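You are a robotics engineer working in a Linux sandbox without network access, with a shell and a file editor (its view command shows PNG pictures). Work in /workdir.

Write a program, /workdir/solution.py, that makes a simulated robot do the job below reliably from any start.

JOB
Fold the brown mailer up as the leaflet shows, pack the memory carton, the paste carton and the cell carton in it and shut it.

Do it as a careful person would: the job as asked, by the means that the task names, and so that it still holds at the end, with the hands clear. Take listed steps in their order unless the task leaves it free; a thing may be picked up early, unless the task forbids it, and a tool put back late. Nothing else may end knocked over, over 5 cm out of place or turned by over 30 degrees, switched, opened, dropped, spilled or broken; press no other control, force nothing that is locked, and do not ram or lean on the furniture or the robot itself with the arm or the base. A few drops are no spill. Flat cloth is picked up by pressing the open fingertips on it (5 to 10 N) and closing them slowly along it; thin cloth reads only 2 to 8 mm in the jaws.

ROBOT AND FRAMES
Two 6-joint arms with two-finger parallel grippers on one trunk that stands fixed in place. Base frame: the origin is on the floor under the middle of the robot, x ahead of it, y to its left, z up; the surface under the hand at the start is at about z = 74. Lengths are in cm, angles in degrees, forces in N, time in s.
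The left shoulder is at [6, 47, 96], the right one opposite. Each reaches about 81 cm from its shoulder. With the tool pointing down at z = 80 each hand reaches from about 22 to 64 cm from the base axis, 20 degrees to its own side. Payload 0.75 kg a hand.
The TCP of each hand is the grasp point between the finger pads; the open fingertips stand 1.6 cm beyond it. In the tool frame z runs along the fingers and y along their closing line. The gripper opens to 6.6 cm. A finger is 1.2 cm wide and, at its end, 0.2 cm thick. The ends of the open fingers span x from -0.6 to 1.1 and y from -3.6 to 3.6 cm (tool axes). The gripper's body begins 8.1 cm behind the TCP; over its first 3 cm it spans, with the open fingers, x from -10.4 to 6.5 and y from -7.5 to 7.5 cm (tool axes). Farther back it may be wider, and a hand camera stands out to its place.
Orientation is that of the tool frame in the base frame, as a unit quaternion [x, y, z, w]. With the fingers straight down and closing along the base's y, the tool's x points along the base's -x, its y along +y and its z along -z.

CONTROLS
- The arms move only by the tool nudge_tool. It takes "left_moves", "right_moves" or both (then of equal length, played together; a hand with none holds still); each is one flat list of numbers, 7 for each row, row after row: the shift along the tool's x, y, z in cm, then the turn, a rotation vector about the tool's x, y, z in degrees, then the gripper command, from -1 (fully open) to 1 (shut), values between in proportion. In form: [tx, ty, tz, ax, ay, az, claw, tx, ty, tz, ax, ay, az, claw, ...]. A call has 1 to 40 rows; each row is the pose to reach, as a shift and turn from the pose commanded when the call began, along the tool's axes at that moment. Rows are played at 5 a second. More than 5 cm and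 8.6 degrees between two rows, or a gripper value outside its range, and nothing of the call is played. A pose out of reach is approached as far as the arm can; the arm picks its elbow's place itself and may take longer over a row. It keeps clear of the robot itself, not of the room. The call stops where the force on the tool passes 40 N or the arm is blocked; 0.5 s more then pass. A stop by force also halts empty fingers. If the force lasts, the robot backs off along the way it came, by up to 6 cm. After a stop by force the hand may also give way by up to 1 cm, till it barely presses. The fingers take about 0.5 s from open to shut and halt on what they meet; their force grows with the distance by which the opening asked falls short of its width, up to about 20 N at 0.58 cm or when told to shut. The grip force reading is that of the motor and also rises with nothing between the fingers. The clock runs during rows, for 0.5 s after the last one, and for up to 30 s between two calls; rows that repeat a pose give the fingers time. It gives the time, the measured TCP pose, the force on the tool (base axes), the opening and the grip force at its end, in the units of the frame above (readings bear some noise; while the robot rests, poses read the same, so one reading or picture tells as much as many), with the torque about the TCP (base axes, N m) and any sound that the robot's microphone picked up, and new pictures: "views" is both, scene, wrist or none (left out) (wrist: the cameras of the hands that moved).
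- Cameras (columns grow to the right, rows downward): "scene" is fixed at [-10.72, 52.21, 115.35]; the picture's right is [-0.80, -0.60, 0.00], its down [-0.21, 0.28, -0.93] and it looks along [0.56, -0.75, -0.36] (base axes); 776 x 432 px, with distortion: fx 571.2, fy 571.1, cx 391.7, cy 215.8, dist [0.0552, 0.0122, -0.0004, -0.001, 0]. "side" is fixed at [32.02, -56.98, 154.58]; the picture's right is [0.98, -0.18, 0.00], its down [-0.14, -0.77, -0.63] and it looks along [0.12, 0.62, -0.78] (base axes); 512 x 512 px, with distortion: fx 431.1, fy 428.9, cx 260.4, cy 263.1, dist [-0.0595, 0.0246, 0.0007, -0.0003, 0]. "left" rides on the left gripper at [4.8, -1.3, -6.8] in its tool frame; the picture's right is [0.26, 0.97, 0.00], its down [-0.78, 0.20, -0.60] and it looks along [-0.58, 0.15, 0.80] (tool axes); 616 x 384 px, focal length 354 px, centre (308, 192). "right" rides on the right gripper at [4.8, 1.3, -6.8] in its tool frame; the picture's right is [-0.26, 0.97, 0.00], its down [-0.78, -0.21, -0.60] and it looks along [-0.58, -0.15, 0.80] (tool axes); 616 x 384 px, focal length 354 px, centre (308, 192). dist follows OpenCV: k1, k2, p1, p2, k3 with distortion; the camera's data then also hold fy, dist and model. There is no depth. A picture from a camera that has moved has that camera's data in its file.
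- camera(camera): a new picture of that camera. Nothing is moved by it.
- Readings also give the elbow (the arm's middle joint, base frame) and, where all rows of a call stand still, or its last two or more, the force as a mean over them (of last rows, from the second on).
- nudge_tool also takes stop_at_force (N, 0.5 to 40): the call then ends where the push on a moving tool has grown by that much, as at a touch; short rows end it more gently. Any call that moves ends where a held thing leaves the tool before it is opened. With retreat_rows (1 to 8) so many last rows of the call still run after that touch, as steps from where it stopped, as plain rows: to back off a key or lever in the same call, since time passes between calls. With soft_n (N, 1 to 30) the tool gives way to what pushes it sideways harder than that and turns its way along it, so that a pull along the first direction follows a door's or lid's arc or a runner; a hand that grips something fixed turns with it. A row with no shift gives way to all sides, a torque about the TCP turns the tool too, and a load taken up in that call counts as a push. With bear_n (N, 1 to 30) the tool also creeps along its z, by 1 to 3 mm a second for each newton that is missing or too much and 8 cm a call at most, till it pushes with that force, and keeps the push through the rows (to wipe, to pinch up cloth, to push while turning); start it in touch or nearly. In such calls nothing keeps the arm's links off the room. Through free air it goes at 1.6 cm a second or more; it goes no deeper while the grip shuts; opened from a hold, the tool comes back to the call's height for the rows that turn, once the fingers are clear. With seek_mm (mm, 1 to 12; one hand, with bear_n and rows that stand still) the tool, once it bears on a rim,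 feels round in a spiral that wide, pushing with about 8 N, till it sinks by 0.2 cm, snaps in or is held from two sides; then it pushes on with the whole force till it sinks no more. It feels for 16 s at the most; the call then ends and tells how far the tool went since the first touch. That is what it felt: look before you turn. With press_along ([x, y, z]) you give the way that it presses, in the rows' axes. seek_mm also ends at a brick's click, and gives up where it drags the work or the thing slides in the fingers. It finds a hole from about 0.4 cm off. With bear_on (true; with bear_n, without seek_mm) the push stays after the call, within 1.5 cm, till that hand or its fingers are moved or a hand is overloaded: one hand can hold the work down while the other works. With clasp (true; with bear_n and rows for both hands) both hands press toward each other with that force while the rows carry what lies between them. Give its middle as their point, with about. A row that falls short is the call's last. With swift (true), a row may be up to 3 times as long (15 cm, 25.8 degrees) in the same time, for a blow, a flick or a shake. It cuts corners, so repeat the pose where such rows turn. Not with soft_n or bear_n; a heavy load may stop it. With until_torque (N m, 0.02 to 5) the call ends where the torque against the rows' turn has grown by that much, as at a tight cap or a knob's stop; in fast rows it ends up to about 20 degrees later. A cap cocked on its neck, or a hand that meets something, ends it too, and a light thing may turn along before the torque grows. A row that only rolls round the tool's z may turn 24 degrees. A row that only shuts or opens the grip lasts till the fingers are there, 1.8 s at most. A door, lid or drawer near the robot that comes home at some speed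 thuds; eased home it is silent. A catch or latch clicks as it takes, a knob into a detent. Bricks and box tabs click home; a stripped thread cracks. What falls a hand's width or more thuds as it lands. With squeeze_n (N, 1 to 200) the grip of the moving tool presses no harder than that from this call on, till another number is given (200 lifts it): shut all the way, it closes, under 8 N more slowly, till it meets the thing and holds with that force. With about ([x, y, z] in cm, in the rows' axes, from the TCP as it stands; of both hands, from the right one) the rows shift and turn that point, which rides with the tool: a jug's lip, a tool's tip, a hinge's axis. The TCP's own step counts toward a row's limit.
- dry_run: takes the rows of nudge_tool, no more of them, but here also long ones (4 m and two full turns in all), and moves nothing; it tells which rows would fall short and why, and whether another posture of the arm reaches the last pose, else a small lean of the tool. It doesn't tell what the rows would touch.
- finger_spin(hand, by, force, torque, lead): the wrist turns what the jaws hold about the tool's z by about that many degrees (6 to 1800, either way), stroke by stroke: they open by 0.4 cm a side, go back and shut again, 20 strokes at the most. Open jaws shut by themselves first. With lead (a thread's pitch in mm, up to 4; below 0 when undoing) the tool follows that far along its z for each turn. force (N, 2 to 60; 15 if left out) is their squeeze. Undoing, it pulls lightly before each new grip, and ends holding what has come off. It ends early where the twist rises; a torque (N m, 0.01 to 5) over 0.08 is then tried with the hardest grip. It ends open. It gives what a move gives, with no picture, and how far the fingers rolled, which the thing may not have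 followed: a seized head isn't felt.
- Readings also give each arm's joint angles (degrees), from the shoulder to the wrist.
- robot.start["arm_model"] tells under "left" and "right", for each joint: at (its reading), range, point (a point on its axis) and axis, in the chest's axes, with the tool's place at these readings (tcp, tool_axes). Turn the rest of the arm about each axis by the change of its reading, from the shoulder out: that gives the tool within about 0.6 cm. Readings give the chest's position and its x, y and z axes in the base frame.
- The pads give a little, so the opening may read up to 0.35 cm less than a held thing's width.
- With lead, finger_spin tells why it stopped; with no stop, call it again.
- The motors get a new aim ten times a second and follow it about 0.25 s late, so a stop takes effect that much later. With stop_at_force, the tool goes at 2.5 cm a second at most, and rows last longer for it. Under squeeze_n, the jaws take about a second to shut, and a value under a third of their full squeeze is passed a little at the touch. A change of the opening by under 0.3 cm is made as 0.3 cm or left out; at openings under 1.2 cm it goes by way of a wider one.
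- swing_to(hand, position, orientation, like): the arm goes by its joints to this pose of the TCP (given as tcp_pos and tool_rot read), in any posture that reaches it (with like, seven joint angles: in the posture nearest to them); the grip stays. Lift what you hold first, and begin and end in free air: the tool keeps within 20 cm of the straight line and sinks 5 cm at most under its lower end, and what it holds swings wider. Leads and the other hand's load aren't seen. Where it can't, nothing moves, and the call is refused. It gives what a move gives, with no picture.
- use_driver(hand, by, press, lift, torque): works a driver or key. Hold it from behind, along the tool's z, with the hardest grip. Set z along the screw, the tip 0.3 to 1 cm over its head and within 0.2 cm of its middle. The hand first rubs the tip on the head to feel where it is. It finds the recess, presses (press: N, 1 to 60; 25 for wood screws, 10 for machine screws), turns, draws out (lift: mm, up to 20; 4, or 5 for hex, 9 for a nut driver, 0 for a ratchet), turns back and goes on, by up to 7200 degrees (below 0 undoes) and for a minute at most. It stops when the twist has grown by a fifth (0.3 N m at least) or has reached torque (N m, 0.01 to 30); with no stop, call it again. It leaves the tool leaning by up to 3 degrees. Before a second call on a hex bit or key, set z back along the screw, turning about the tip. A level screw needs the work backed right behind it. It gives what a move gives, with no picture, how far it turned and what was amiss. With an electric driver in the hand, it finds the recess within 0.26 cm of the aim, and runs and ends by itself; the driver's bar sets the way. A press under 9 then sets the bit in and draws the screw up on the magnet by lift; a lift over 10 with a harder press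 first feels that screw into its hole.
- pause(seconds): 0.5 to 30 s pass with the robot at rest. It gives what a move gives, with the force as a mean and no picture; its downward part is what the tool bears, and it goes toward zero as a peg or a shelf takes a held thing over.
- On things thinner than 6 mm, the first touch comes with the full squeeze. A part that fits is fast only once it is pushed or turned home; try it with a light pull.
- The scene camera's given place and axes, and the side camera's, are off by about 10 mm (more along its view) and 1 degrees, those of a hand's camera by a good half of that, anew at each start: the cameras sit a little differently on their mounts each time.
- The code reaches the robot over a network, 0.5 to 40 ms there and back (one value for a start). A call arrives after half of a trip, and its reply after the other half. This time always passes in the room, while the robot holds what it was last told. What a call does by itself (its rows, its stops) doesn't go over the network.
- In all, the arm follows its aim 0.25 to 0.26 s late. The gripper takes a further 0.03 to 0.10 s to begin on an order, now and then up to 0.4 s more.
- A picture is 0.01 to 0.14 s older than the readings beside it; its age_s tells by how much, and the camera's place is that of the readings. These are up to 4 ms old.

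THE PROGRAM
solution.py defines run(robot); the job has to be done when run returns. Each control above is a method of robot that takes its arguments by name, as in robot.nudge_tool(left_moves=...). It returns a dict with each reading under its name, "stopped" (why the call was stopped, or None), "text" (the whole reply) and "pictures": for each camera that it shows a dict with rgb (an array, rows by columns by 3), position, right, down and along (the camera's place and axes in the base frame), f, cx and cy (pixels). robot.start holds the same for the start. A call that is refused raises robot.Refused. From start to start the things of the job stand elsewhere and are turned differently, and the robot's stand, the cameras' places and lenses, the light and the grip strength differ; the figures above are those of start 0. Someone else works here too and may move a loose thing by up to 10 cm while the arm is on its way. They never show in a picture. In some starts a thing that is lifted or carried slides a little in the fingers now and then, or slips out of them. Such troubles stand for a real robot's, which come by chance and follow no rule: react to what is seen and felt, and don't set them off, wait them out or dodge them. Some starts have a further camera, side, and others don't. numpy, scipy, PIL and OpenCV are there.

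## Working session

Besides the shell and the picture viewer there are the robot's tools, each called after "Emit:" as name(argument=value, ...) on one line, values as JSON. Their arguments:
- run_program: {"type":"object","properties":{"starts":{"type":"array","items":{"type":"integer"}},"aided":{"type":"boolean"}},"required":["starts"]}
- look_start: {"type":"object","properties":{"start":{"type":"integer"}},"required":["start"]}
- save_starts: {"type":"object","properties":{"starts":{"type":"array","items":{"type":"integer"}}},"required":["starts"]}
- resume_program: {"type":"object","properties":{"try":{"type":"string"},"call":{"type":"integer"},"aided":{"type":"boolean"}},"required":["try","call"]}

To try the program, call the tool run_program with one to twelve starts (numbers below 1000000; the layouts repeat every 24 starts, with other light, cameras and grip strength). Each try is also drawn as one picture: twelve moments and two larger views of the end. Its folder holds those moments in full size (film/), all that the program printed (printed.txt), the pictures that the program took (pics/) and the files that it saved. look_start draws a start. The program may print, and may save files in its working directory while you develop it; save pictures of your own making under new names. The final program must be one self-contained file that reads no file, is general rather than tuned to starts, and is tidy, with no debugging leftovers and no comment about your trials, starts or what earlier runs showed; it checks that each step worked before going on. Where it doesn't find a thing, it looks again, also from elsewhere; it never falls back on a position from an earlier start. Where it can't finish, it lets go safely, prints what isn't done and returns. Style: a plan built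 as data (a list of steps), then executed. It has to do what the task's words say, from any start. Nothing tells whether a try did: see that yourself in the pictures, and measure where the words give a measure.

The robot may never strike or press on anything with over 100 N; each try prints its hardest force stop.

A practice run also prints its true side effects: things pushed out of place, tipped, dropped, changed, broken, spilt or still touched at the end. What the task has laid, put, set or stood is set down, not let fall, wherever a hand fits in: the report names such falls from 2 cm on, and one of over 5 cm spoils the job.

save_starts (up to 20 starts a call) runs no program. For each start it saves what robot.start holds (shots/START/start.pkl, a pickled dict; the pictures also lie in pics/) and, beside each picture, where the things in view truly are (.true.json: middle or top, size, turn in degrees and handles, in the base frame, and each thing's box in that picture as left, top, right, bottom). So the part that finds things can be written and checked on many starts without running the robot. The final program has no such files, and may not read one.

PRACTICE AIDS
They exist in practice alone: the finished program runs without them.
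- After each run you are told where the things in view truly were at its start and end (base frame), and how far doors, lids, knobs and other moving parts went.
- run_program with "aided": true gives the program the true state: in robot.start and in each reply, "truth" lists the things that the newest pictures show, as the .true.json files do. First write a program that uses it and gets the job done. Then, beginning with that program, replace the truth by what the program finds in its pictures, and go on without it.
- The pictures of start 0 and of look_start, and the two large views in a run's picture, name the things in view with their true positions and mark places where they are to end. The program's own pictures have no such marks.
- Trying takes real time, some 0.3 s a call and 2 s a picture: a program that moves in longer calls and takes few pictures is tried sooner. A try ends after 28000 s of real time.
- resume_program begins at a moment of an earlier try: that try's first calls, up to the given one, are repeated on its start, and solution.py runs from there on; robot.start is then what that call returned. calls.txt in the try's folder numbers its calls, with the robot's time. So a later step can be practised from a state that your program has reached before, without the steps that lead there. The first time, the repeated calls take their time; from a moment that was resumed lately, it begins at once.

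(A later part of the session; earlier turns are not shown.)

```bash
cd /workdir && cat src/layout.py src/plan.py
```

```text
# ---------------------------------------------------------------- room on the table
# Maps are arrays over CELLS, the table's plane in steps of GRAIN.

GRAIN = 0.5
CELLS = np.stack(np.meshgrid(np.arange(8, 92, GRAIN), np.arange(-72, 44, GRAIN), TABLE, indexing="ij"), -1)[:, :, 0]

# Half the size of the strips about the mailer's floor in which the hands come down low.
HANDS_ROOM = np.array([(10, 28, 0), (13.5, 9, 0)])

# The fingers as three boxes in the tool's axes: half their width, their thickness, where they begin, their length.
FINGER_TIERS = ((1, 0.9, 0, 1.6), (1.7, 1.9, -2.5, 2.5), (3, 2.8, -8, 5.5))


def grown(area, margin):
    return cv2.distanceTransform((~area).astype(np.uint8), cv2.DIST_L2, 5) * GRAIN <= margin


def covered(*outlines):
    """The cells within any of these convex outlines."""
    area = np.zeros(CELLS.shape[:2], np.uint8)
    for outline in outlines:
        corners = np.rint((outline - CELLS[0, 0])[:, 1::-1] / GRAIN).astype(np.int32)
        cv2.fillConvexPoly(area, cv2.convexHull(corners), 1)
    return area > 0


def footprint(thing):
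    return covered(*(thing.faces[name].corners @ axes.T + shift for name, (axes, shift) in thing.frames().items()))


def from_above(view, taken, tops):
    """A picture laid on the table's plane: its colours, and how well it shows each cell."""
    (eye, axes), pixels = view.pose(), view.project(CELLS)
    layers = np.array([read_off(cv2.GaussianBlur(layer, (0, 0), 1.2), pixels) for layer in view.colours()])
    hidden = covered(*(eye + (top - eye) * (TABLE - eye[2]) / (top[:, 2:] - eye[2]) for top in tops))
    seen = np.isfinite(read_off(view.layer("light"), pixels)) & ((CELLS - eye) @ axes[:, 2] > 3)
    seen &= ~grown(taken | hidden, 1.8)
    return layers * vec(1, 2, 2)[:, None, None], seen * (eye[2] - TABLE) / np.linalg.norm(CELLS - eye, axis=2) ** 3


def straight_edge(plans, axis, start, way, band):
    """Where, from `start` on along x or y, a line first runs right across the band."""
    steps = count = 0
    for layers, weight in plans:
        slope = np.gradient(layers, axis=axis + 1).clip(-0.1, 0.1)
        used = (weight > 0) & band & np.isfinite(slope[0])
        steps += np.linalg.norm(np.where(used, slope, 0).sum(2 - axis), axis=0)
        count += used.sum(1 - axis)
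    beyond = (CELLS[..., axis].mean(1 - axis) - start) * way
    return start + way * (min(beyond[(beyond > 0) & (steps > 0.03 * (count + 20))], default=1) + GRAIN)


def even_cells(plans, seeds):
    """Where most pictures show the colour that they have at the seeds, and no edge."""
    even, total = np.zeros((2, *seeds.shape))
    for layers, weight in plans:
        if np.count_nonzero(weight[seeds]) > 60:
            layers = layers - np.median(layers[:, seeds & (weight > 0)], 1)[:, None, None]
            edge = np.linalg.norm(np.hypot(*np.gradient(layers, axis=(1, 2))), axis=0) > 0.035
            alike = (np.abs(layers[0]) < 0.5) & (np.hypot(*layers[1:]) < 0.16) & ~grown(edge, 0.5)
            even, total = even + weight * alike, total + weight
    return ~grown(even <= 0.7 * total, 0.5)


def joined(area, seeds):
    """The pieces of an area that hold some of the seeds."""
    pieces = cv2.connectedComponents(area.astype(np.uint8), connectivity=4)[1]
    return area & (np.bincount(pieces[seeds], minlength=pieces.max() + 1) > 12)[pieces]


def bare_tables(views, mailer, cartons):
    """The free top of the table that the things lie on, and that of the table next to it."""
    tops = [carton.gather("corners") for carton in cartons]
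    taken, x, y = footprint(mailer) | covered(*tops), CELLS[..., 0], CELLS[..., 1]
    plans, among = [from_above(view, taken, tops) for view in views], np.vstack([*tops, mailer.origin])
    low, high = among.min(0) + 1, among.max(0) - 1
    front = straight_edge(plans, 0, low[0], -1, (y > low[1] - 15) & (y < high[1]))
    right, left = (straight_edge(plans, 1, start, way, (x > front + 3) & (x < front + 33))
                   for start, way in ((low[1], -1), (high[1], 1)))
    within = (x > front) & (y > right) & (y < left)
    seeds = within & grown(taken, 6)
    table = within & (grown(joined(within & even_cells(plans, seeds), seeds), 1.2) | grown(taken, 3))
    seeds = (np.abs(y - right + 4) < 1.2) & (x > front + 8) & (x < front + 45)
    beside = joined(even_cells(plans, seeds), seeds) & (x > front + 2) & (y < right)
    return table, ~grown(~grown(table | grown(beside, 1.2), 2.5), 2.5)


def within_reach(side, radius):
    return np.linalg.norm((CELLS - shoulder(side))[..., :2], axis=2) < radius


def look_up(area, points):
    index = np.rint((points[..., :2] - CELLS[0, 0, :2]) / GRAIN).astype(int).clip(0, np.array(area.shape) - 1)
    return area[index[..., 0], index[..., 1]]


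def laid_out(points, places):
    """Points of a thing's own frame, for each of many places (x, y, turn) of the thing."""
    c, s = cos(places[..., 2:3]), sin(places[..., 2:3])
    return np.stack([places[..., :1] + c * points[:, 0] - s * points[:, 1],
                     places[..., 1:2] + s * points[:, 0] + c * points[:, 1]], -1)


def outline(thing):
    return thing.at(0, 0, 0).gather("corners")


def hindrance(bench, *things):
    """How deep each cell lies in something that the blank must not run into.
    Over the table's near edge and over its left one it may hang."""
    cells = CELLS[bench.table]
    beside = (CELLS[..., 0] < cells[:, 0].min() + 4) | (CELLS[..., 1] > cells[:, 1].max() - 4)
    free = (bench.tables | beside | grown(footprint(bench.blanks[0]), 1.5)) & (CELLS[..., 0] > 13)
    for thing in things:
        free &= ~footprint(thing)
    return cv2.distanceTransform(grown(~free, 1.2).astype(np.uint8), cv2.DIST_L2, 5) * GRAIN


def flat_place(bench):
    """Where to start folding: as near to the best place as there is room for the blank and the hands."""
    depth, sides = hindrance(bench), HANDS_ROOM[0] * CUBE
    places = WORK + np.array(list(product(np.arange(-5.5, 0.1, 0.5), range(-4, 1), [0])))
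    cost = 0.05 * np.linalg.norm(places - WORK, axis=1) + 0.3 * look_up(depth, laid_out(sides, places)).max(1)
    cost += look_up(depth, laid_out(outline(bench.mailer), places)).max(1)
    cost += (CELLS[bench.table][:, 0].min() + 9.5 - places[:, 0]).clip(0)
    return places[np.argmin(cost)]


def steering_poses(side, start, end, both, lean):
    """Fingertips that rest on the blank and go with it from one place to another.
    They keep off the slits beside the wings, in which they would stick."""
    out = rot_z(-(start[2] + end[2]) / 2)[:, 1] * SIDES[side]
    spot = vec(1.5, 0, 0) + out * (11 - 5 * max(out[0], 0) * abs(out[1])) if both else vec(4, 0, 0)
    tips = laid_out(spot[None], np.linspace(start, end, 6))[:, 0]
    return [Hand(vec(*tip, TABLE + 0.35), aim(-75 * SIDES[side], lean, 180)) for tip in tips]


def next_stage(bench, start, goal, depth):
    """A short move of the blank toward its goal that runs into nothing and that
    the hands can make. Turning it takes both hands; shifting it, one, which leans more so as not to dig in."""
    way = vec(*goal[:2] - start[:2], wrap(goal[2] - start[2]))
    shifts = [way[:2] * 15 / max(15, np.linalg.norm(way[:2])), *product(np.arange(-12, 13, 2), repeat=2)]
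    moves = np.array([(*shift, way[2].clip(-limit, limit)) for shift in shifts for limit in (0, 15, 30, 50)])
    passed = start + moves * np.linspace(0.2, 1, 5)[:, None, None]
    cost = np.hypot(*(way - moves)[:, :2].T) + 0.4 * np.abs(way - moves)[:, 2]
    corners = outline(bench.mailer)
    cost += 8 * (look_up(depth, laid_out(corners, passed)).max(2)
                 - look_up(depth, laid_out(corners, goal)).max() - 0.5).clip(0).mean(0)
    for move in moves[np.argsort(cost, kind="stable")]:
        for sides in (SIDES, ["right"], ["left"])[:1 if move[2] else 3]:
            poses = {side: partial(steering_poses, side, start, start + move, len(sides) > 1) for side in sides}
            leans = (33, 45) if len(sides) > 1 else (45, 33)
            try:
                return start + move, {side: poses[side](*bench.body.choose(side, poses[side], leans)) for side in sides}
            except Unreachable:
                continue
    raise Failed("the blank is out of reach")


def work_area(bench):
    """The cells that the blank passes over on its way and that the hands need for folding it."""
    route, depth = [bench.mailer.place[:3]], hindrance(bench)
    while len(route) < 9 and not near(route[-1], bench.flat_place):
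        route.append(next_stage(bench, route[-1], bench.flat_place, depth)[0])
    places = [place for a, b in zip(route, route[1:] + [bench.flat_place])
              for place in np.linspace(a, b - (0, 0, b[2] - a[2] - wrap(b[2] - a[2])), 8)]
    blank = grown(np.any([footprint(bench.mailer.at(*place)) for place in places], 0), 1.5)
    return blank | covered(*(np.vstack([place + CUBE * size for place in (bench.flat_place, WORK)])
                             for size in HANDS_ROOM))


def free_places(carton, area, turns):
    """Places at which the carton lies wholly within the area."""
    places = np.array([(*cell[:2], turn) for cell in CELLS[::3, ::3][area[::3, ::3]] for turn in turns]).reshape(-1, 3)
    return places[look_up(area, laid_out(carton.at(0, 0, 0).gather("rim")[::4], places)).all(1)]


def clearance(hands, points, load=0.0):
    """How far the hand, with a flat load of this length in its jaws, stays from the points."""
    least = np.inf
    for hand in hands:
        fingers = [vec(x, hand.width / 2 + y, 1) * ((-1, -1, z), (1, 1, z + length))
                   for x, y, z, length in FINGER_TIERS]
        boxes = np.array(fingers + [box[[0, -1]] for box in GRIPPER_BOXES])
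        local, off = (points - hand.tcp) @ hand.axes, points - hand.tip
        gaps = np.linalg.norm(local - local.clip(boxes.min(1)[:, None], boxes.max(1)[:, None]), axis=2).min(0)
        if load:
            beside, above = np.hypot(*off[:, :2].T) - load / 2 - 0.5, np.abs(off[:, 2] - 0.55) - 0.9
            gaps = np.minimum(gaps, np.maximum(beside, above))
        least = min(least, gaps.min(initial=np.inf))
    return least


# ---------------------------------------------------------------- the plan

@dataclass
class Step:
    """`act` is tried till `done` holds; the steps that it needs are seen to before each try."""
    what: str
    act: Callable
    done: Callable
    needs: tuple = ()
    tries: int = 3
    vital: bool = True


def take_stock(bench):
    """Finds the blank and the cartons, learns the robot's errors from them and chooses where to work."""
    views = bench.survey()
    bench.find_mounts(views)
    search(bench.mailer, views, np.arange(24, 68, 2), np.arange(-48, 20, 2), np.arange(0, 360, 10))
    if not bench.calibrate(views, (6, 5, 4, 3, 2, 1.5, 1, 0.7, 0.5, 0.4)):
        raise bench.missing("the blank")
    for name in CARTONS:
        if not bench.find_carton(name, views):
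            raise bench.missing(f"the {name} carton")
    bench.table, bench.tables = bare_tables(views, bench.mailer, bench.cartons.values())
    bench.flat_place, bench.clutter = flat_place(bench), hindrance(bench) > 0


def measure_up(bench):
    """Learns the robot's errors anew at the place where it will fold."""
    if not bench.calibrate(bench.survey(), (2, 1.5, 1, 0.7, 0.5, 0.4)):
        raise bench.missing("the blank")


def make_first(moves):
    move = next(filter(None, moves), None)
    if move is None:
        raise Failed("there is no way to move a carton")
    move()


def make_plan(bench):
    folders = {side: Folder(bench, side) for side in SIDES}
    packers = [Packer(bench, side) for side in ("right", "left")]
    left, right, packer = folders["left"], folders["right"], packers[0]

    def folded(*marks):
        """Whether any of the creases, given with an angle each, has passed it."""
        return lambda: any(bench.folds[name] > angle for name, angle in marks)

    hands_off = Step("let go of the mailer", partial(release, bench), lambda: not bench.holder)
    in_sight = Step("look for a carton", lambda: packer.seek(min(bench.lost)), lambda: not bench.lost)

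    def in_the_way():
        area = ~grown(~work_area(bench), 0.5)
        return [name for name, carton in bench.cartons.items() if (footprint(carton) & area).any()]

    def clear_one():
        area = ~grown(work_area(bench), 0.5)
        far = [name for name, carton in bench.cartons.items()
               if not any(any(hand.grips(carton, hand.room(name))) for hand in packers)]
        make_first(find_move(bench, packers, name, area) for name in far + in_the_way())

    def placed(goal, slack, tries=9):
        """The step that keeps the mailer at the place that `goal` gives."""
        def act():
            if bench.folds["front wall"] < 60:
                steer(bench, goal())
            else:
                folders["left" if bench.mailer.place[1] > WORK[1] + 3 else "right"].drag_box(goal())

        return Step("bring the mailer to its place", act, lambda: near(bench.mailer.place, goal(), slack),
                    (hands_off,), tries)

    at_flat_place, at_box_place = placed(lambda: bench.flat_place, 1.8), placed(lambda: WORK, 1.2, 4)

    def held(folder, way, needs=(at_box_place,)):
        return Step("hold the mailer", partial(folder.hold, way), lambda: bench.holder == (folder, way), needs)

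    def steadied(side):
        return held(folders[OTHER[side]], Folder.pinch_wall)

    ears_bent = {end: Step(f"bend up the {end} ear", partial(right.scoop_ear, end),
                           folded((f"right {end} ear", 10), (f"{end} wall", 17)), (hands_off, at_flat_place), 6)
                 for end in ENDS}
    walls_lifted = {end: Step(f"lift the {end} wall", partial(right.lift_wall, end), folded((f"{end} wall", 17)),
                              (ears_bent[end], held(left, Folder.press_floor, (at_flat_place,))))
                    for end in ENDS}

    def ear_in(side, end):
        return Step(f"fold the {side} {end} ear in", partial(folders[side].fold_ear, end),
                    folded((f"{side} {end} ear", 76), (f"{side} outer wall", 15)), (steadied(side),))

    def side_wall(side):
        folder, outer = folders[side], f"{side} outer wall"
        lifted = Step(f"lift the {side} side", folder.lift_side, folded((outer, 18)), (steadied(side),))
        upright = Step("set the back wall upright", partial(folder.sweep_back, 92, 3),
                       folded(("back wall", 82)), (steadied(side),), tries=1, vital=False)
        rolled = Step(f"roll the {side} side wall over", folder.roll_side,
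                      lambda: bench.folds[outer] > 80 and bench.folds[f"{side} wall top"] > 50,
                      (lifted, upright, steadied(side)))
        return Step(f"lock the {side} side wall", folder.seat_side, lambda: side in bench.locked, (rolled,))

    def unpacked():
        return [name for name in CARTONS if name not in bench.laid or not bench.mailer.holds(bench.cartons[name])]

    def packing_move(name):
        """The move that packs a carton or brings it nearer to the packing hand, if there is one.
        One that has slipped into the box is laid anew if the fingers fit round it."""
        grips = partial(packer.grips, room=packer.room(name), leans=PACKING_LEANS)
        for way in grips(bench.cartons[name]):
            return partial(packer.pack, name, way)
        if bench.mailer.holds(bench.cartons[name]):
            return partial(bench.laid.add, name)
        return find_move(bench, packers, name, within_reach("right", 68), lambda moved: any(grips(moved, margin=0.5)))

    side_held = held(left, Folder.press_side, (at_flat_place,))
    overhung = folded(("tuck", 20), ("lid", 30))
    rim_held = held(left, Folder.press_rim, (replace(at_box_place, done=lambda: overhung() or at_box_place.done()),))
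    lid_up = Step("lift the lid back", right.lift_lid, lambda: bench.folds["lid"] < 30, (rim_held,))
    tuck_bent = Step("bend the tuck", right.fold_tuck, folded(("tuck", 40)), (lid_up, rim_held))

    def tuck_in():
        return bench.folds["lid"] > (58 if bench.folds["tuck"] > 85 else 72)

    return [
        Step("find the things", partial(take_stock, bench), lambda: bench.table is not None),
        Step("move the cartons out of the way", clear_one, lambda: not (bench.lost or in_the_way()), (in_sight,), 14),
        placed(lambda: bench.flat_place, 1),
        Step("measure up", partial(measure_up, bench), lambda: len(bench.blanks) > 1),
        *ears_bent.values(),
        *walls_lifted.values(),
        Step("raise the back wall", right.sweep_back, folded(("back wall", 70)), (side_held,)),
        at_box_place,
        Step("raise the front wall", right.sweep_front, folded(("front wall", 74)), (held(left, Folder.press_side),)),
        ear_in("left", "back"), ear_in("left", "front"), ear_in("right", "front"), ear_in("right", "back"),
        side_wall("right"), side_wall("left"),
        Step("pack the cartons", lambda: make_first(map(packing_move, unpacked())),
             lambda: not (bench.lost or unpacked()), (hands_off, in_sight, at_box_place), 20),
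        *(Step(f"bend the {side} wing in", folders[side].fold_wing, folded((f"{side} wing", 88)), (steadied(side),))
          for side in ("right", "left")),
        tuck_bent,
        Step("shut the lid", right.shut_lid, tuck_in, (lid_up, tuck_bent, rim_held)),
        Step("press the lid home", right.press_lid, folded(("lid", 84))),
    ]


def recover(bench):
    """Lets go of everything and looks at what there is. The hand that holds the mailer
    goes last; else the one goes first that is farther over on the other's side."""
    holding, bench.holder = bench.holder and bench.holder[0].side, None
    hands = [Packer(bench, side) for side in SIDES]
    hands.sort(key=lambda hand: (hand.side == holding, SIDES[hand.side] * (hand.arm.goal.tip[1] - WORK[1])))
    for hand in hands:
        with suppress(Failed):
            hand.loosen()
        for _ in range(3):
            with suppress(Failed):
                hand.escape()
                break
    if bench.table is not None:
        with suppress(Failed):
            bench.seek_mailer()


def achieve(bench, step):
    """Does a step and what it needs. False if it can't be done."""
    for attempt in range(step.tries + 1):
        try:
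            if step.done():
                return True
            if attempt == step.tries:
                break
            if not all(achieve(bench, need) for need in step.needs):
                return False
            if not step.done():
                step.act()
        except (Failed, ValueError) as trouble:
            print(f"Trouble with '{step.what}': {trouble}.")
            recover(bench)
    return not step.vital


def run(robot):
    bench = Bench(robot)
    plan = make_plan(bench)
    for index, step in enumerate(plan):
        if not achieve(bench, step):
            recover(bench)
            print("Not done:", "; ".join(later.what for later in plan[index:]))
            return
    print("The mailer is folded, packed and shut.")
```

```bash
cd /workdir && cat src/pack.py src/bench.py
```

```text
# ---------------------------------------------------------------- moving the cartons

# Where each carton lies in the box, clear of the lid's tuck and wings: x, y, and
# by how much the hand leans off the side wall. The longest is put against the back wall.
SLOTS = {"memory": (0.4, -0.55, 0), "paste": (0.7, -4.85, -12), "cell": (0.6, 4.35, 12)}
LEANS = (15, 8, 0, -10, 25, -20, 35, -30, 45, -40)
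PACKING_LEANS = (15, 12, 18)
CARRY_HEIGHT, RIM_HEIGHT = 3.2, 9.0

# Ways past the standing lid: places in the mailer's frame, each with a least height.
DETOURS = [[(-3, 0, 11)], [(-6, 0, 16)]] + [
    [(x, y * sign, 0) for x, y in spots] for sign in SIDES.values()
    for spots in ([(5, 25)], [(-9, 18)], [(-3, 19)], [(7, 27), (-7, 24)], [(-7, 24), (7, 27)])]


def grip(carton, lean, flip, spare=0.0):
    """Jaws across the carton's width, leaning along its length; open by `spare`, or shut."""
    tip = carton.point(0.6 * cos(flip) * sin(lean) / cos(lean), 0, 0.35)
    return Hand(tip, carton.axes @ aim(flip, lean, flip), min(carton.size[1] + spare, OPEN), shut=not spare)


class Packer(Worker):
    """The moves of a hand with a carton."""

    def room(self, name=None, load=0.0):
        """Rates poses by their distance from the mailer and the other cartons.
        The gripper may come low only over the free table."""
        things = [self.bench.mailer] + [carton for carton in self.bench.cartons.values() if carton.name != name]
        points = np.vstack([thing.gather("rim")[::2] for thing in things] + [self.bench.mailer.gather("spread")])
        points = points[points[:, 2] > TABLE + 0.6]

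        def rate(hands):
            corners = np.vstack([hand.tcp + HAND_CORNERS @ hand.axes.T for hand in hands])
            if look_up(self.bench.clutter, corners[corners[:, 2] < TABLE + 5]).any():
                return -1.0
            return clearance(hands, points, load) - 0.2

        return rate

    def can_grip(self, carton, lean, flip, room, margin=0.15):
        hand = grip(carton, lean, flip, 2.2)
        poses = [hand, hand.raised(RIM_HEIGHT)]
        farther = hand.moved(2.5 * margin * unit(hand.tip - shoulder(self.side)))
        return self.arm.ease(poses) > margin and self.arm.ease([farther]) > 0 and room(poses) > margin

    def grips(self, carton, room, leans=LEANS, margin=0.15):
        ways = (way for way in product(leans, (0, 180)) if (self.side, carton.name, *way) not in self.bench.barred)
        return (way for way in ways if self.can_grip(carton, *way, room, margin))

    def travel(self, goal, room, heights=(0, 6, 14), dwell=0):
        """Swings to a pose, round or over the mailer where that is in the way."""
        start = self.arm.goal

        def stations(height, detour, part):
            first = start.raised(height)
            last = goal.raised(max(first.tip[2] - goal.tip[2], 0) if height else 0)
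            level, mailer = max(first.tip[2], last.tip[2]) - TABLE, self.bench.mailer
            axes = mailer.axes @ aim(0, 15, 0) if part is None else first.toward(last, part).axes
            between = [replace(goal, tip=mailer.point(x, y, max(z, level)), axes=axes) for x, y, z in detour]
            return [first, *between, last, goal] if height else [*between, goal]

        def poses(*way):
            stops = [start, *stations(*way)]
            if self.arm.ease(stops[1:-1]) < 0:
                return stops
            return [hand for a, b in zip(stops, stops[1:]) for hand in self.arm.flight(a, b)]

        *stops, last = stations(*self.choose(poses, heights, [[], *DETOURS], (0.5, None, 0, 1), room=room))
        for stop in stops:
            self.swing(stop)
        self.swing(last, dwell)

    def come_to(self, name, hand):
        """Hovers over a pose at the carton, and makes sure that the carton is still there."""
        carton = self.bench.cartons[name]
        before, room = carton.place.copy(), self.room(name)

        def hover(ahead, height):
            return [hand.moved(hand.axes[:, 0] * (ahead, ahead, 0)).backed(3).raised(height)]

        self.bench.step_aside(OTHER[self.side])
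        self.travel(*hover(*self.choose(hover, (2.5, 0), (4, 2), room=room)), room, dwell=3)
        self.bench.look_at_carton(name, self.side)
        if not near(carton.place, before - (0, 0, 180 * round((before[2] - carton.place[2]) / 180), 0, 0, 0), 2):
            raise Failed(f"the {name} carton has been moved")

    def feel_grip(self, carton):
        if abs(self.arm.width - carton.size[1] + 0.1) > 0.5:
            raise Failed(f"the {carton.name} carton isn't between the fingers")

    def pick(self, carton, lean, flip, height):
        self.move(grip(carton, lean, flip, 2.2).raised(2.5), dwell=1)
        self.move(grip(carton, lean, flip, 2.2), step=0.8, dwell=1)
        self.move(grip(carton, lean, flip), dwell=4)
        self.feel_grip(carton)
        self.body.carrying = True
        self.move(grip(carton, lean, flip).raised(height), step=1.5, dwell=1)
        self.feel_grip(carton)

    def put_down(self, hand, spare):
        """Sets the carton down and eases the grip before it opens, lest the fingers fly apart."""
        self.move(hand.raised(0.8), step=1.5)
        self.move(hand.pushing(3), step=0.4, dwell=2, squeeze=6)
        self.body.carrying = False
        self.move(hand.opened(hand.width), dwell=1)
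        self.move(hand.opened(min(hand.width + spare, OPEN)).raised(0.3), dwell=3, squeeze=200)

    @contextmanager
    def carrying(self, name, lean, flip, height):
        """Picks a carton up, and puts it back if it can't be brought to its place.
        A grip with which there was no way is not tried again."""
        carton = self.bench.cartons[name]
        try:
            self.come_to(name, grip(carton, lean, flip, 2.2))
            origin = carton.at(*carton.place)
            self.pick(carton, lean, flip, height)
            yield
            self.bench.barred.clear()
        except Failed as trouble:
            if isinstance(trouble, Unreachable):
                self.bench.barred.add((self.side, name, lean, flip))
            if self.body.carrying:
                carton.place[:], home = origin.place, grip(origin, lean, flip)
                self.bench.lost.add(name)
                self.body.wait(0.5)
                self.feel_grip(carton)
                self.move(replace(self.arm.goal, shut=True).raised(max(TABLE + height - self.arm.goal.tip[2], 0)))
                self.travel(home.raised(height), self.room(name))
                self.put_down(home, 2.2)
                self.bench.lost.remove(name)
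            raise
        finally:
            self.body.carrying = False

    def leave(self, name):
        """Rises from a carton that has been let go, and sees how it lies."""
        hand = self.arm.goal
        self.move(hand.backed(3), hand.backed(4).raised(4.5), step=1.5, dwell=2)
        self.bench.look_at_carton(name, self.side)
        self.retire(name)

    def retire(self, name):
        self.travel(stand_by_pose(self.side), self.room(name))
        self.bench.stand_by(OTHER[self.side])

    def escape(self):
        """Goes to stand by from wherever a trouble has left the hand."""
        try:
            self.travel(stand_by_pose(self.side), self.room())
        except Unreachable:
            self.bench.stand_by(self.side)

    def seek(self, name):
        """Looks for a carton in the box and, if it isn't there, all over the table."""
        bench, views = self.bench, []
        if bench.locked:
            bench.step_aside(OTHER[self.side])
            for y in (3, -3):
                self.travel(self.pose((-2, y, 11), aim(0, 15, 0), OPEN), self.room(name), dwell=3)
                views.append(bench.view(self.side))
            self.retire(name)
        in_box = views and bench.find_carton(name, views, bench.mailer.place, 9)
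        if not (in_box or bench.find_carton(name, bench.survey())):
            raise bench.missing(f"the {name} carton")
        bench.lost.remove(name)

    def carry(self, name, way, place):
        carton = self.bench.cartons[name]
        hand = grip(carton.at(*place), *way)
        with self.carrying(name, *way, CARRY_HEIGHT):
            self.travel(hand.raised(CARRY_HEIGHT), self.room(name, carton.size[0]), heights=(0, 5))
            self.feel_grip(carton)
            carton.place[:] = *place, 0, 0, 0
            self.put_down(hand, 2.2)
        self.leave(name)

    def sliding_poses(self, carton, place, lean):
        out = carton.origin - shoulder(self.side)
        azimuth = np.degrees(np.arctan2(out[1], out[0]))
        return [Hand(vec(*spot, TABLE + carton.size[2]), aim(azimuth, lean, azimuth + 180))
                for spot in (carton.place[:2], place[:2])]

    def slide(self, name, lean, place):
        """Draws a carton over the table with the shut fingers pressing on its top."""
        carton = self.bench.cartons[name]
        self.come_to(name, self.sliding_poses(carton, place, lean)[0].opened(OPEN))
        start, end = self.sliding_poses(carton, place, lean)
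        self.touch(start, 6)
        push = 2.5 * unit(end.tip - start.tip) - (0, 0, 6)
        self.move(replace(start, push=push), replace(end, push=push), step=1, dwell=1)
        self.move(end.pushing(6), end.raised(1.5))
        carton.place[:3] = place
        self.move(end.raised(2.5).opened(OPEN))
        self.leave(name)

    def pack(self, name, way):
        """Brings a carton over the box, sees how the two lie to each other, and lowers it into its slot."""
        bench, carton = self.bench, self.bench.cartons[name]
        home, y, roll = SLOTS[name]

        def lying(x, height=0.0):
            return carton.at(*bench.mailer.point(x, y, 0)[:2], bench.mailer.place[2],
                             CARD + height + carton.size[1] / 2 * abs(sin(roll)), 0, roll)

        with self.carrying(name, *way, RIM_HEIGHT):
            self.travel(grip(lying(-2, RIM_HEIGHT), way[0], 0), self.room(name, carton.size[0]), heights=(0,), dwell=3)
            self.feel_grip(carton)
            carton.place[:] = lying(-2, RIM_HEIGHT).place
            bench.look_at_load(name, self.side)
            bench.inspect([camera for camera in bench.mounts if camera != OTHER[self.side]])
            slid = self.arm.now().tip - grip(carton, way[0], 0).tip

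            def hand(x, height=0.0):
                return grip(lying(x, height), way[0], 0).moved(slid)

            self.move(hand(0.1, RIM_HEIGHT), step=1, dwell=2)
            self.move(hand(0.1, 2), hand(home, 1), step=1)
            self.feel_grip(carton)
            carton.place[:] = *lying(home).place[:3], CARD, 0, 0
            self.put_down(hand(home), 0.6)
        bench.laid.add(name)
        loose = self.arm.goal
        self.move(loose.backed(3), loose.backed(9), loose.backed(10).opened(OPEN), step=1.5, dwell=2)
        bench.inspect([camera for camera in bench.mounts if camera != OTHER[self.side]])
        bench.look_at_carton(name, self.side)
        self.retire(name)


def open_table(bench, name, margin):
    """The cells at least `margin` from the other cartons, and clear of the mailer and the table's edges."""
    others = covered(*(carton.gather("corners") for carton in bench.cartons.values() if carton.name != name))
    return ~grown(~bench.tables, 0.5) & ~grown(others, margin) & ~grown(footprint(bench.mailer), 1.5)


def find_carry(bench, packers, carton, area, suits):
    """The handiest move that brings a carton to a place in the area that suits, if there is one."""
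    room, options = packers[0].room(carton.name), []
    places = free_places(carton, area & open_table(bench, carton.name, 2.5), carton.place[2] + np.arange(-180, 180, 20))
    cost = np.linalg.norm((places - carton.place[:3]) * (1, 1, 0.04), axis=1) + 20 * ~look_up(bench.table, places)
    for packer in packers:
        for lean, flip in list(packer.grips(carton, room))[:4]:
            wrists = laid_out(-(WRIST_TO_TCP + 1.6) * sin(lean) * heading(flip)[None], places)[:, 0]
            within = np.linalg.norm(wrists - shoulder(packer.side)[:2], axis=1) < 58
            options += [(cost[k] + 0.3 * abs(lean - 15), packer, (lean, flip), places[k])
                        for k in np.flatnonzero(within)]
    for _, packer, way, place in sorted(options, key=lambda option: option[0]):
        moved = carton.at(*place)
        if packer.can_grip(moved, *way, room, 0.3) and suits(moved):
            return partial(packer.carry, carton.name, way, place)
    return None


def find_slide(bench, packers, carton):
    """The shortest slide that brings a carton to where a hand can grip it, if there is one."""
    room, lane = packers[0].room(carton.name), open_table(bench, carton.name, 1) | grown(footprint(carton), 1)
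    places, rim = free_places(carton, lane, carton.place[2:3]), carton.at(0, 0, 0).gather("rim")[::4]
    places = places[look_up(lane, laid_out(rim, np.linspace(carton.place[:3], places, 12))).all((0, 2))]
    places = places[np.argsort(np.hypot(*(places - carton.place[:3])[:, :2].T))][:150]
    for leans, place, packer in product((LEANS[:4], LEANS), places, packers):
        if any(packer.grips(carton.at(*place), room, leans, 0.7)):
            with suppress(Unreachable):
                lean, = packer.choose(partial(packer.sliding_poses, carton, place), (30, 40, 50, 57), room=room)
                return partial(packer.slide, carton.name, lean, place)
    return None


def find_move(bench, packers, name, area, suits=lambda carton: True):
    """A move that brings a carton to a place in the area that suits, or else nearer to a hand that can."""
    carton, room = bench.cartons[name], packers[0].room(name)
    idle = [packer for packer in packers if not any(packer.grips(carton, room))]
    if len(idle) == len(packers):
        return find_slide(bench, packers, carton)
    move = find_carry(bench, packers, carton, area, suits)
    if move or not idle:
        return move
    return find_carry(bench, packers, carton, bench.table & within_reach(idle[0].side, 68),
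                      lambda moved: any(idle[0].grips(moved, room, LEANS[:5], 0.6)))


# ---------------------------------------------------------------- the bench

# Where the mailer's floor lies best for both arms.
WORK = vec(41, -10, 0)

# Poses of a left hand about that place: its tip and its aim.
SURVEY = (((-2, 23, 24), (0, 5, 180)), ((-5, 25, 24), (180, 20, 180)), ((-2, 17, 15), (-90, 28, 180)),
          ((-4, 15, 14), (-100, 36, 150)), ((-2, 21, 19), (-90, 10, 90)), ((4, 21, 22), (-80, 25, 25)))
STAND_BY = ((-4, 21, 18), (-95, 27, 140))

# Shifts of the survey's poses, for looking again from elsewhere.
VIEWPOINTS = (vec(0, 0, 0), vec(4, 3, 4), vec(0, 7, 3))


def frame_at(place, side):
    """Axes on the table, mirrored so that y points to that hand's side."""
    return Frame(vec(*place[:2], TABLE), rot_z(place[2]) * (1, SIDES[side], 1))


def stand_by_pose(side):
    """Where a hand is out of the way and sees its side of the mailer."""
    tip, angles = STAND_BY
    return frame_at(WORK, side)(tip, aim(*angles), OPEN)


def near(place, goal, slack=1.0):
    return np.hypot(*place[:2] - goal[:2]) < 1.3 * slack and abs(wrap(place[2] - goal[2])) < 4 * slack


class Bench:
    """What is known of the things on the table, and the means to look at them."""

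    def __init__(self, robot):
        self.body = Body(robot)
        self.mounts = {name: np.zeros(6) for name in robot.start["pictures"]}
        self.mailer = Mailer(WORK)
        self.cartons = {name: Carton(name, WORK) for name in CARTONS}
        self.table = self.tables = self.flat_place = self.holder = None
        self.clutter = np.zeros(CELLS.shape[:2], bool)
        self.gauges, self.blanks, self.outcomes, self.viewpoints = [], [], [{}], list(VIEWPOINTS)
        self.locked, self.laid, self.lost, self.barred = set(), set(), set(), set()

    @property
    def folds(self):
        return self.mailer.folds

    def view(self, name):
        reply = self.body.robot.camera(camera=name)
        return View(name, reply["pictures"][name], self.body, self.mounts[name])

    def stand_by(self, *sides):
        self.body.swing(dwell=3, **{side: stand_by_pose(side) for side in sides})

    def step_aside(self, side):
        """Leaves the whole table to the other hand."""
        self.body.swing(**{side: frame_at((0, 0, 0), side)((36, 40, 24), aim(-90, 15, 140), OPEN)})

    def survey(self):
        """Pictures of the table from the fixed cameras and from several places with each hand."""
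        views = []
        for tip, angles in SURVEY:
            tip = tip + self.viewpoints[0]
            self.body.swing(dwell=3, **{side: frame_at(WORK, side)(tip, aim(*angles), OPEN) for side in SIDES})
            views += [self.view(name) for name in (SIDES if views else self.mounts)]
        self.stand_by(*SIDES)
        return views + [self.view(side) for side in SIDES]

    def missing(self, thing):
        """The trouble of a survey that doesn't show a thing. The next one is made from other places."""
        self.viewpoints.append(self.viewpoints.pop(0))
        return Failed(f"{thing} isn't in sight")

    def find_mounts(self, views):
        """Learns from the fingers in the pictures how each hand's camera sits."""
        self.gauges, self.blanks = [], []
        for side in SIDES:
            fingers = [FingerSighting(view) for view in views if view.arm is self.body[side]][1:4]
            unknowns = unknown(self.mounts[side], (0.5, 0.5, 0.8, 0.5, 0.5, 0.5), (3, 4, 5, 0, 1, 2), 0)
            adjust_from(0.6 * CUBE, fingers, unknowns, (1, 1, 0.6, 0.4, 0.25, 0.15, 0.1, 0.1))
            self.gauges += fingers
        for view in views:
            view.cover = view.robot_cover()

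    def calibrate(self, views, reaches):
        """Fits the arms' and cameras' errors to pictures of the flat blank. True if all then agree."""
        blanks = self.blanks + [self.mailer.at(*self.mailer.place[:3])]
        sightings = [Sighting(view, blanks[-1], self.cartons.values()) for view in views]
        unknowns = [entry for blank in blanks for entry in unknown(blank.place, (9, 9, 20))]
        for name, mount in self.mounts.items():
            unknowns += unknown(mount, (0.5,) * 5 + (0.8,) if name in SIDES else (1,) * 5 + (1.5,), expected=0)
        for arm in self.body.arms.values():
            unknowns += unknown(arm.offset, (0.7, 0.7, 0.7, 3, 3, 3), expected=0)
            unknowns += unknown(arm.shift, (0.7, 0.7, 0.2), expected=0)
        adjust(self.gauges + sightings, unknowns, reaches)
        for arm in self.body.arms.values():
            arm.goal = arm.now()
        self.mailer.place[:] = blanks[-1].place
        shares = [share([sighting]) for sighting in sightings if np.isfinite(sighting.strength).sum() > 10]
        sound = len(shares) > 6 and np.sort(shares)[2] >= 0.5
        if sound:
            self.gauges, self.blanks = self.gauges + sightings, blanks
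        return sound

    def find_carton(self, name, views, centre=WORK, span=50):
        """Seeks a carton within `span` of a place: lying flat, on its side, or askew on something.
        True if its edges are there."""
        carton, steps = self.cartons[name], np.arange(-span, span, 1.5)
        xs, ys, flat = centre[0] + steps, centre[1] + steps, CARTONS[name]
        fits = [(0.5, carton.place.copy(), carton.size)]
        carton.shape(flat)
        search(carton, views, xs[(xs > 18) & (xs < 80)], ys, np.arange(0, 180, 22.5))
        start, attitudes = carton.place.copy(), [(flat, (), 0), (flat[[0, 2, 1]], (), 0.1)]
        if (np.abs((carton.origin - self.mailer.origin) @ self.mailer.axes)[:2] < (9, 12)).all():
            attitudes.append((flat, (3, 30, 30), 0.05))
        for size, askew, doubt in attitudes:
            carton.shape(size)
            carton.place[:] = start
            seen = self.fit_carton(name, views, (0, 45, 90, 135), (40, 3, 3, *askew))
            if carton.gather("corners")[:, 2].min() > TABLE - 0.7:
                fits.append((seen - doubt, carton.place.copy(), size))
        seen, carton.place[:], size = max(fits, key=lambda fit: fit[0])
        carton.shape(size)
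        return seen > 0.5

    def fit_carton(self, name, views, turns=(0,), spreads=(40, 3, 3), reaches=(2, 1.5, 1, 0.7, 0.5, 0.3)):
        """Fits a carton to the pictures, and gives the part of its outline that they show."""
        carton = self.cartons[name]
        others = [self.mailer] + [other for other in self.cartons.values() if other is not carton]
        sightings = [Sighting(view, carton, others) for view in views]
        adjust_from(np.c_[list(turns)], sightings, unknown(carton.place, spreads, (2, 0, 1, 3, 4, 5)), reaches)
        return share(sightings)

    def look_at_carton(self, name, side):
        """Brings a carton's place up to date, and looks about for it where it isn't plainly there."""
        carton, views = self.cartons[name], [self.view(side)]
        before = carton.place.copy()
        if self.fit_carton(name, views) > 0.7:
            return
        carton.place[:] = before
        views += [self.view(camera) for camera in self.mounts if camera != side]
        if not self.find_carton(name, views, before, 15):
            self.lost.add(name)
            raise Failed(f"the {name} carton isn't in sight")

    def look_at_load(self, name, side):
        """Sees how a carton sits in the fingers."""
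        if self.fit_carton(name, [self.view(side)], spreads=(3, 1, 1, 0.7, 8, 2)) < 0.5:
            raise Failed(f"the {name} carton doesn't sit well in the fingers")

    def inspect(self, cameras=None):
        """Brings the mailer's place and folds up to date."""
        self.track([self.view(name) for name in cameras or self.mounts])

    def seek_mailer(self):
        try:
            self.inspect()
        except Failed:
            self.track(self.survey())

    def confirm(self, *sides):
        """A last look before a hand touches the mailer."""
        before = self.mailer.place.copy()
        self.inspect((*sides, "scene"))
        if not near(self.mailer.place, before):
            raise Failed("the mailer has been moved")

    def track(self, views):
        """Fits the mailer to the pictures, from each of the states in which the last stroke may have left it."""
        mailer, before, outcomes = self.mailer, self.mailer.folded({}), self.outcomes
        sightings = [Sighting(view, mailer, self.cartons.values()) for view in views]
        fits = [self.fit_mailer(sightings, before, outcome) for outcome in outcomes]
        if max(fit[1] for fit in fits) < 0.7:
            steps, moved = np.arange(-14, 14.1, 2), before.folded(outcomes[0])
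            search(moved, views, before.place[0] + steps, before.place[1] + steps, before.place[2] + 5 * steps)
            fits += [self.fit_mailer(sightings, before.at(*moved.place), outcome) for outcome in outcomes]
        _, seen, best = max(fits, key=lambda fit: fit[0] + 3 * (fit is fits[0]))
        mailer.become(best if seen > 0.5 else before)
        if seen <= 0.5:
            raise Failed("the mailer isn't where it should be")
        self.outcomes = [{}]
        self.take_along(before)

    def take_along(self, before):
        """The cartons that the mailer held where it was before have gone with it."""
        for carton in filter(before.holds, self.cartons.values()):
            carton.place[:2] = self.mailer.point(*(carton.origin - before.origin) @ before.axes)[:2]
            carton.place[2] += self.mailer.place[2] - before.place[2]

    def fit_mailer(self, sightings, start, outcome):
        """Gives how well the fit agrees with the pictures, which part of its outline they show, and the fit."""
        mailer = self.mailer
        mailer.become(start.folded(outcome))
        loose = [name for name in CREASES if name in outcome or mailer.folds[name] and not self.fixed(name)]
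        unknowns = unknown(mailer.place, (3, 3, 10))
        unknowns += unknown(mailer.folds, [8 if name in outcome else 3 for name in loose], loose)
        adjust(sightings, unknowns, (3, 2, 1.5, 1, 0.7, 0.5, 0.4))
        mailer.folds["lid"] = min(mailer.folds["lid"], 92)
        return agreement(sightings), share(sightings), mailer.folded({})

    def lock(self, side):
        self.locked.add(side)
        self.outcomes = [{}]
        self.folds.update({crease: 90.0 for crease in CREASES if self.fixed(crease) or crease == "back wall"})

    def fixed(self, crease):
        """Whether the crease is part of a side wall that has been locked."""
        side, panel = (crease + " ").split(" ", 1)
        return side in self.locked and "wing" not in panel
```

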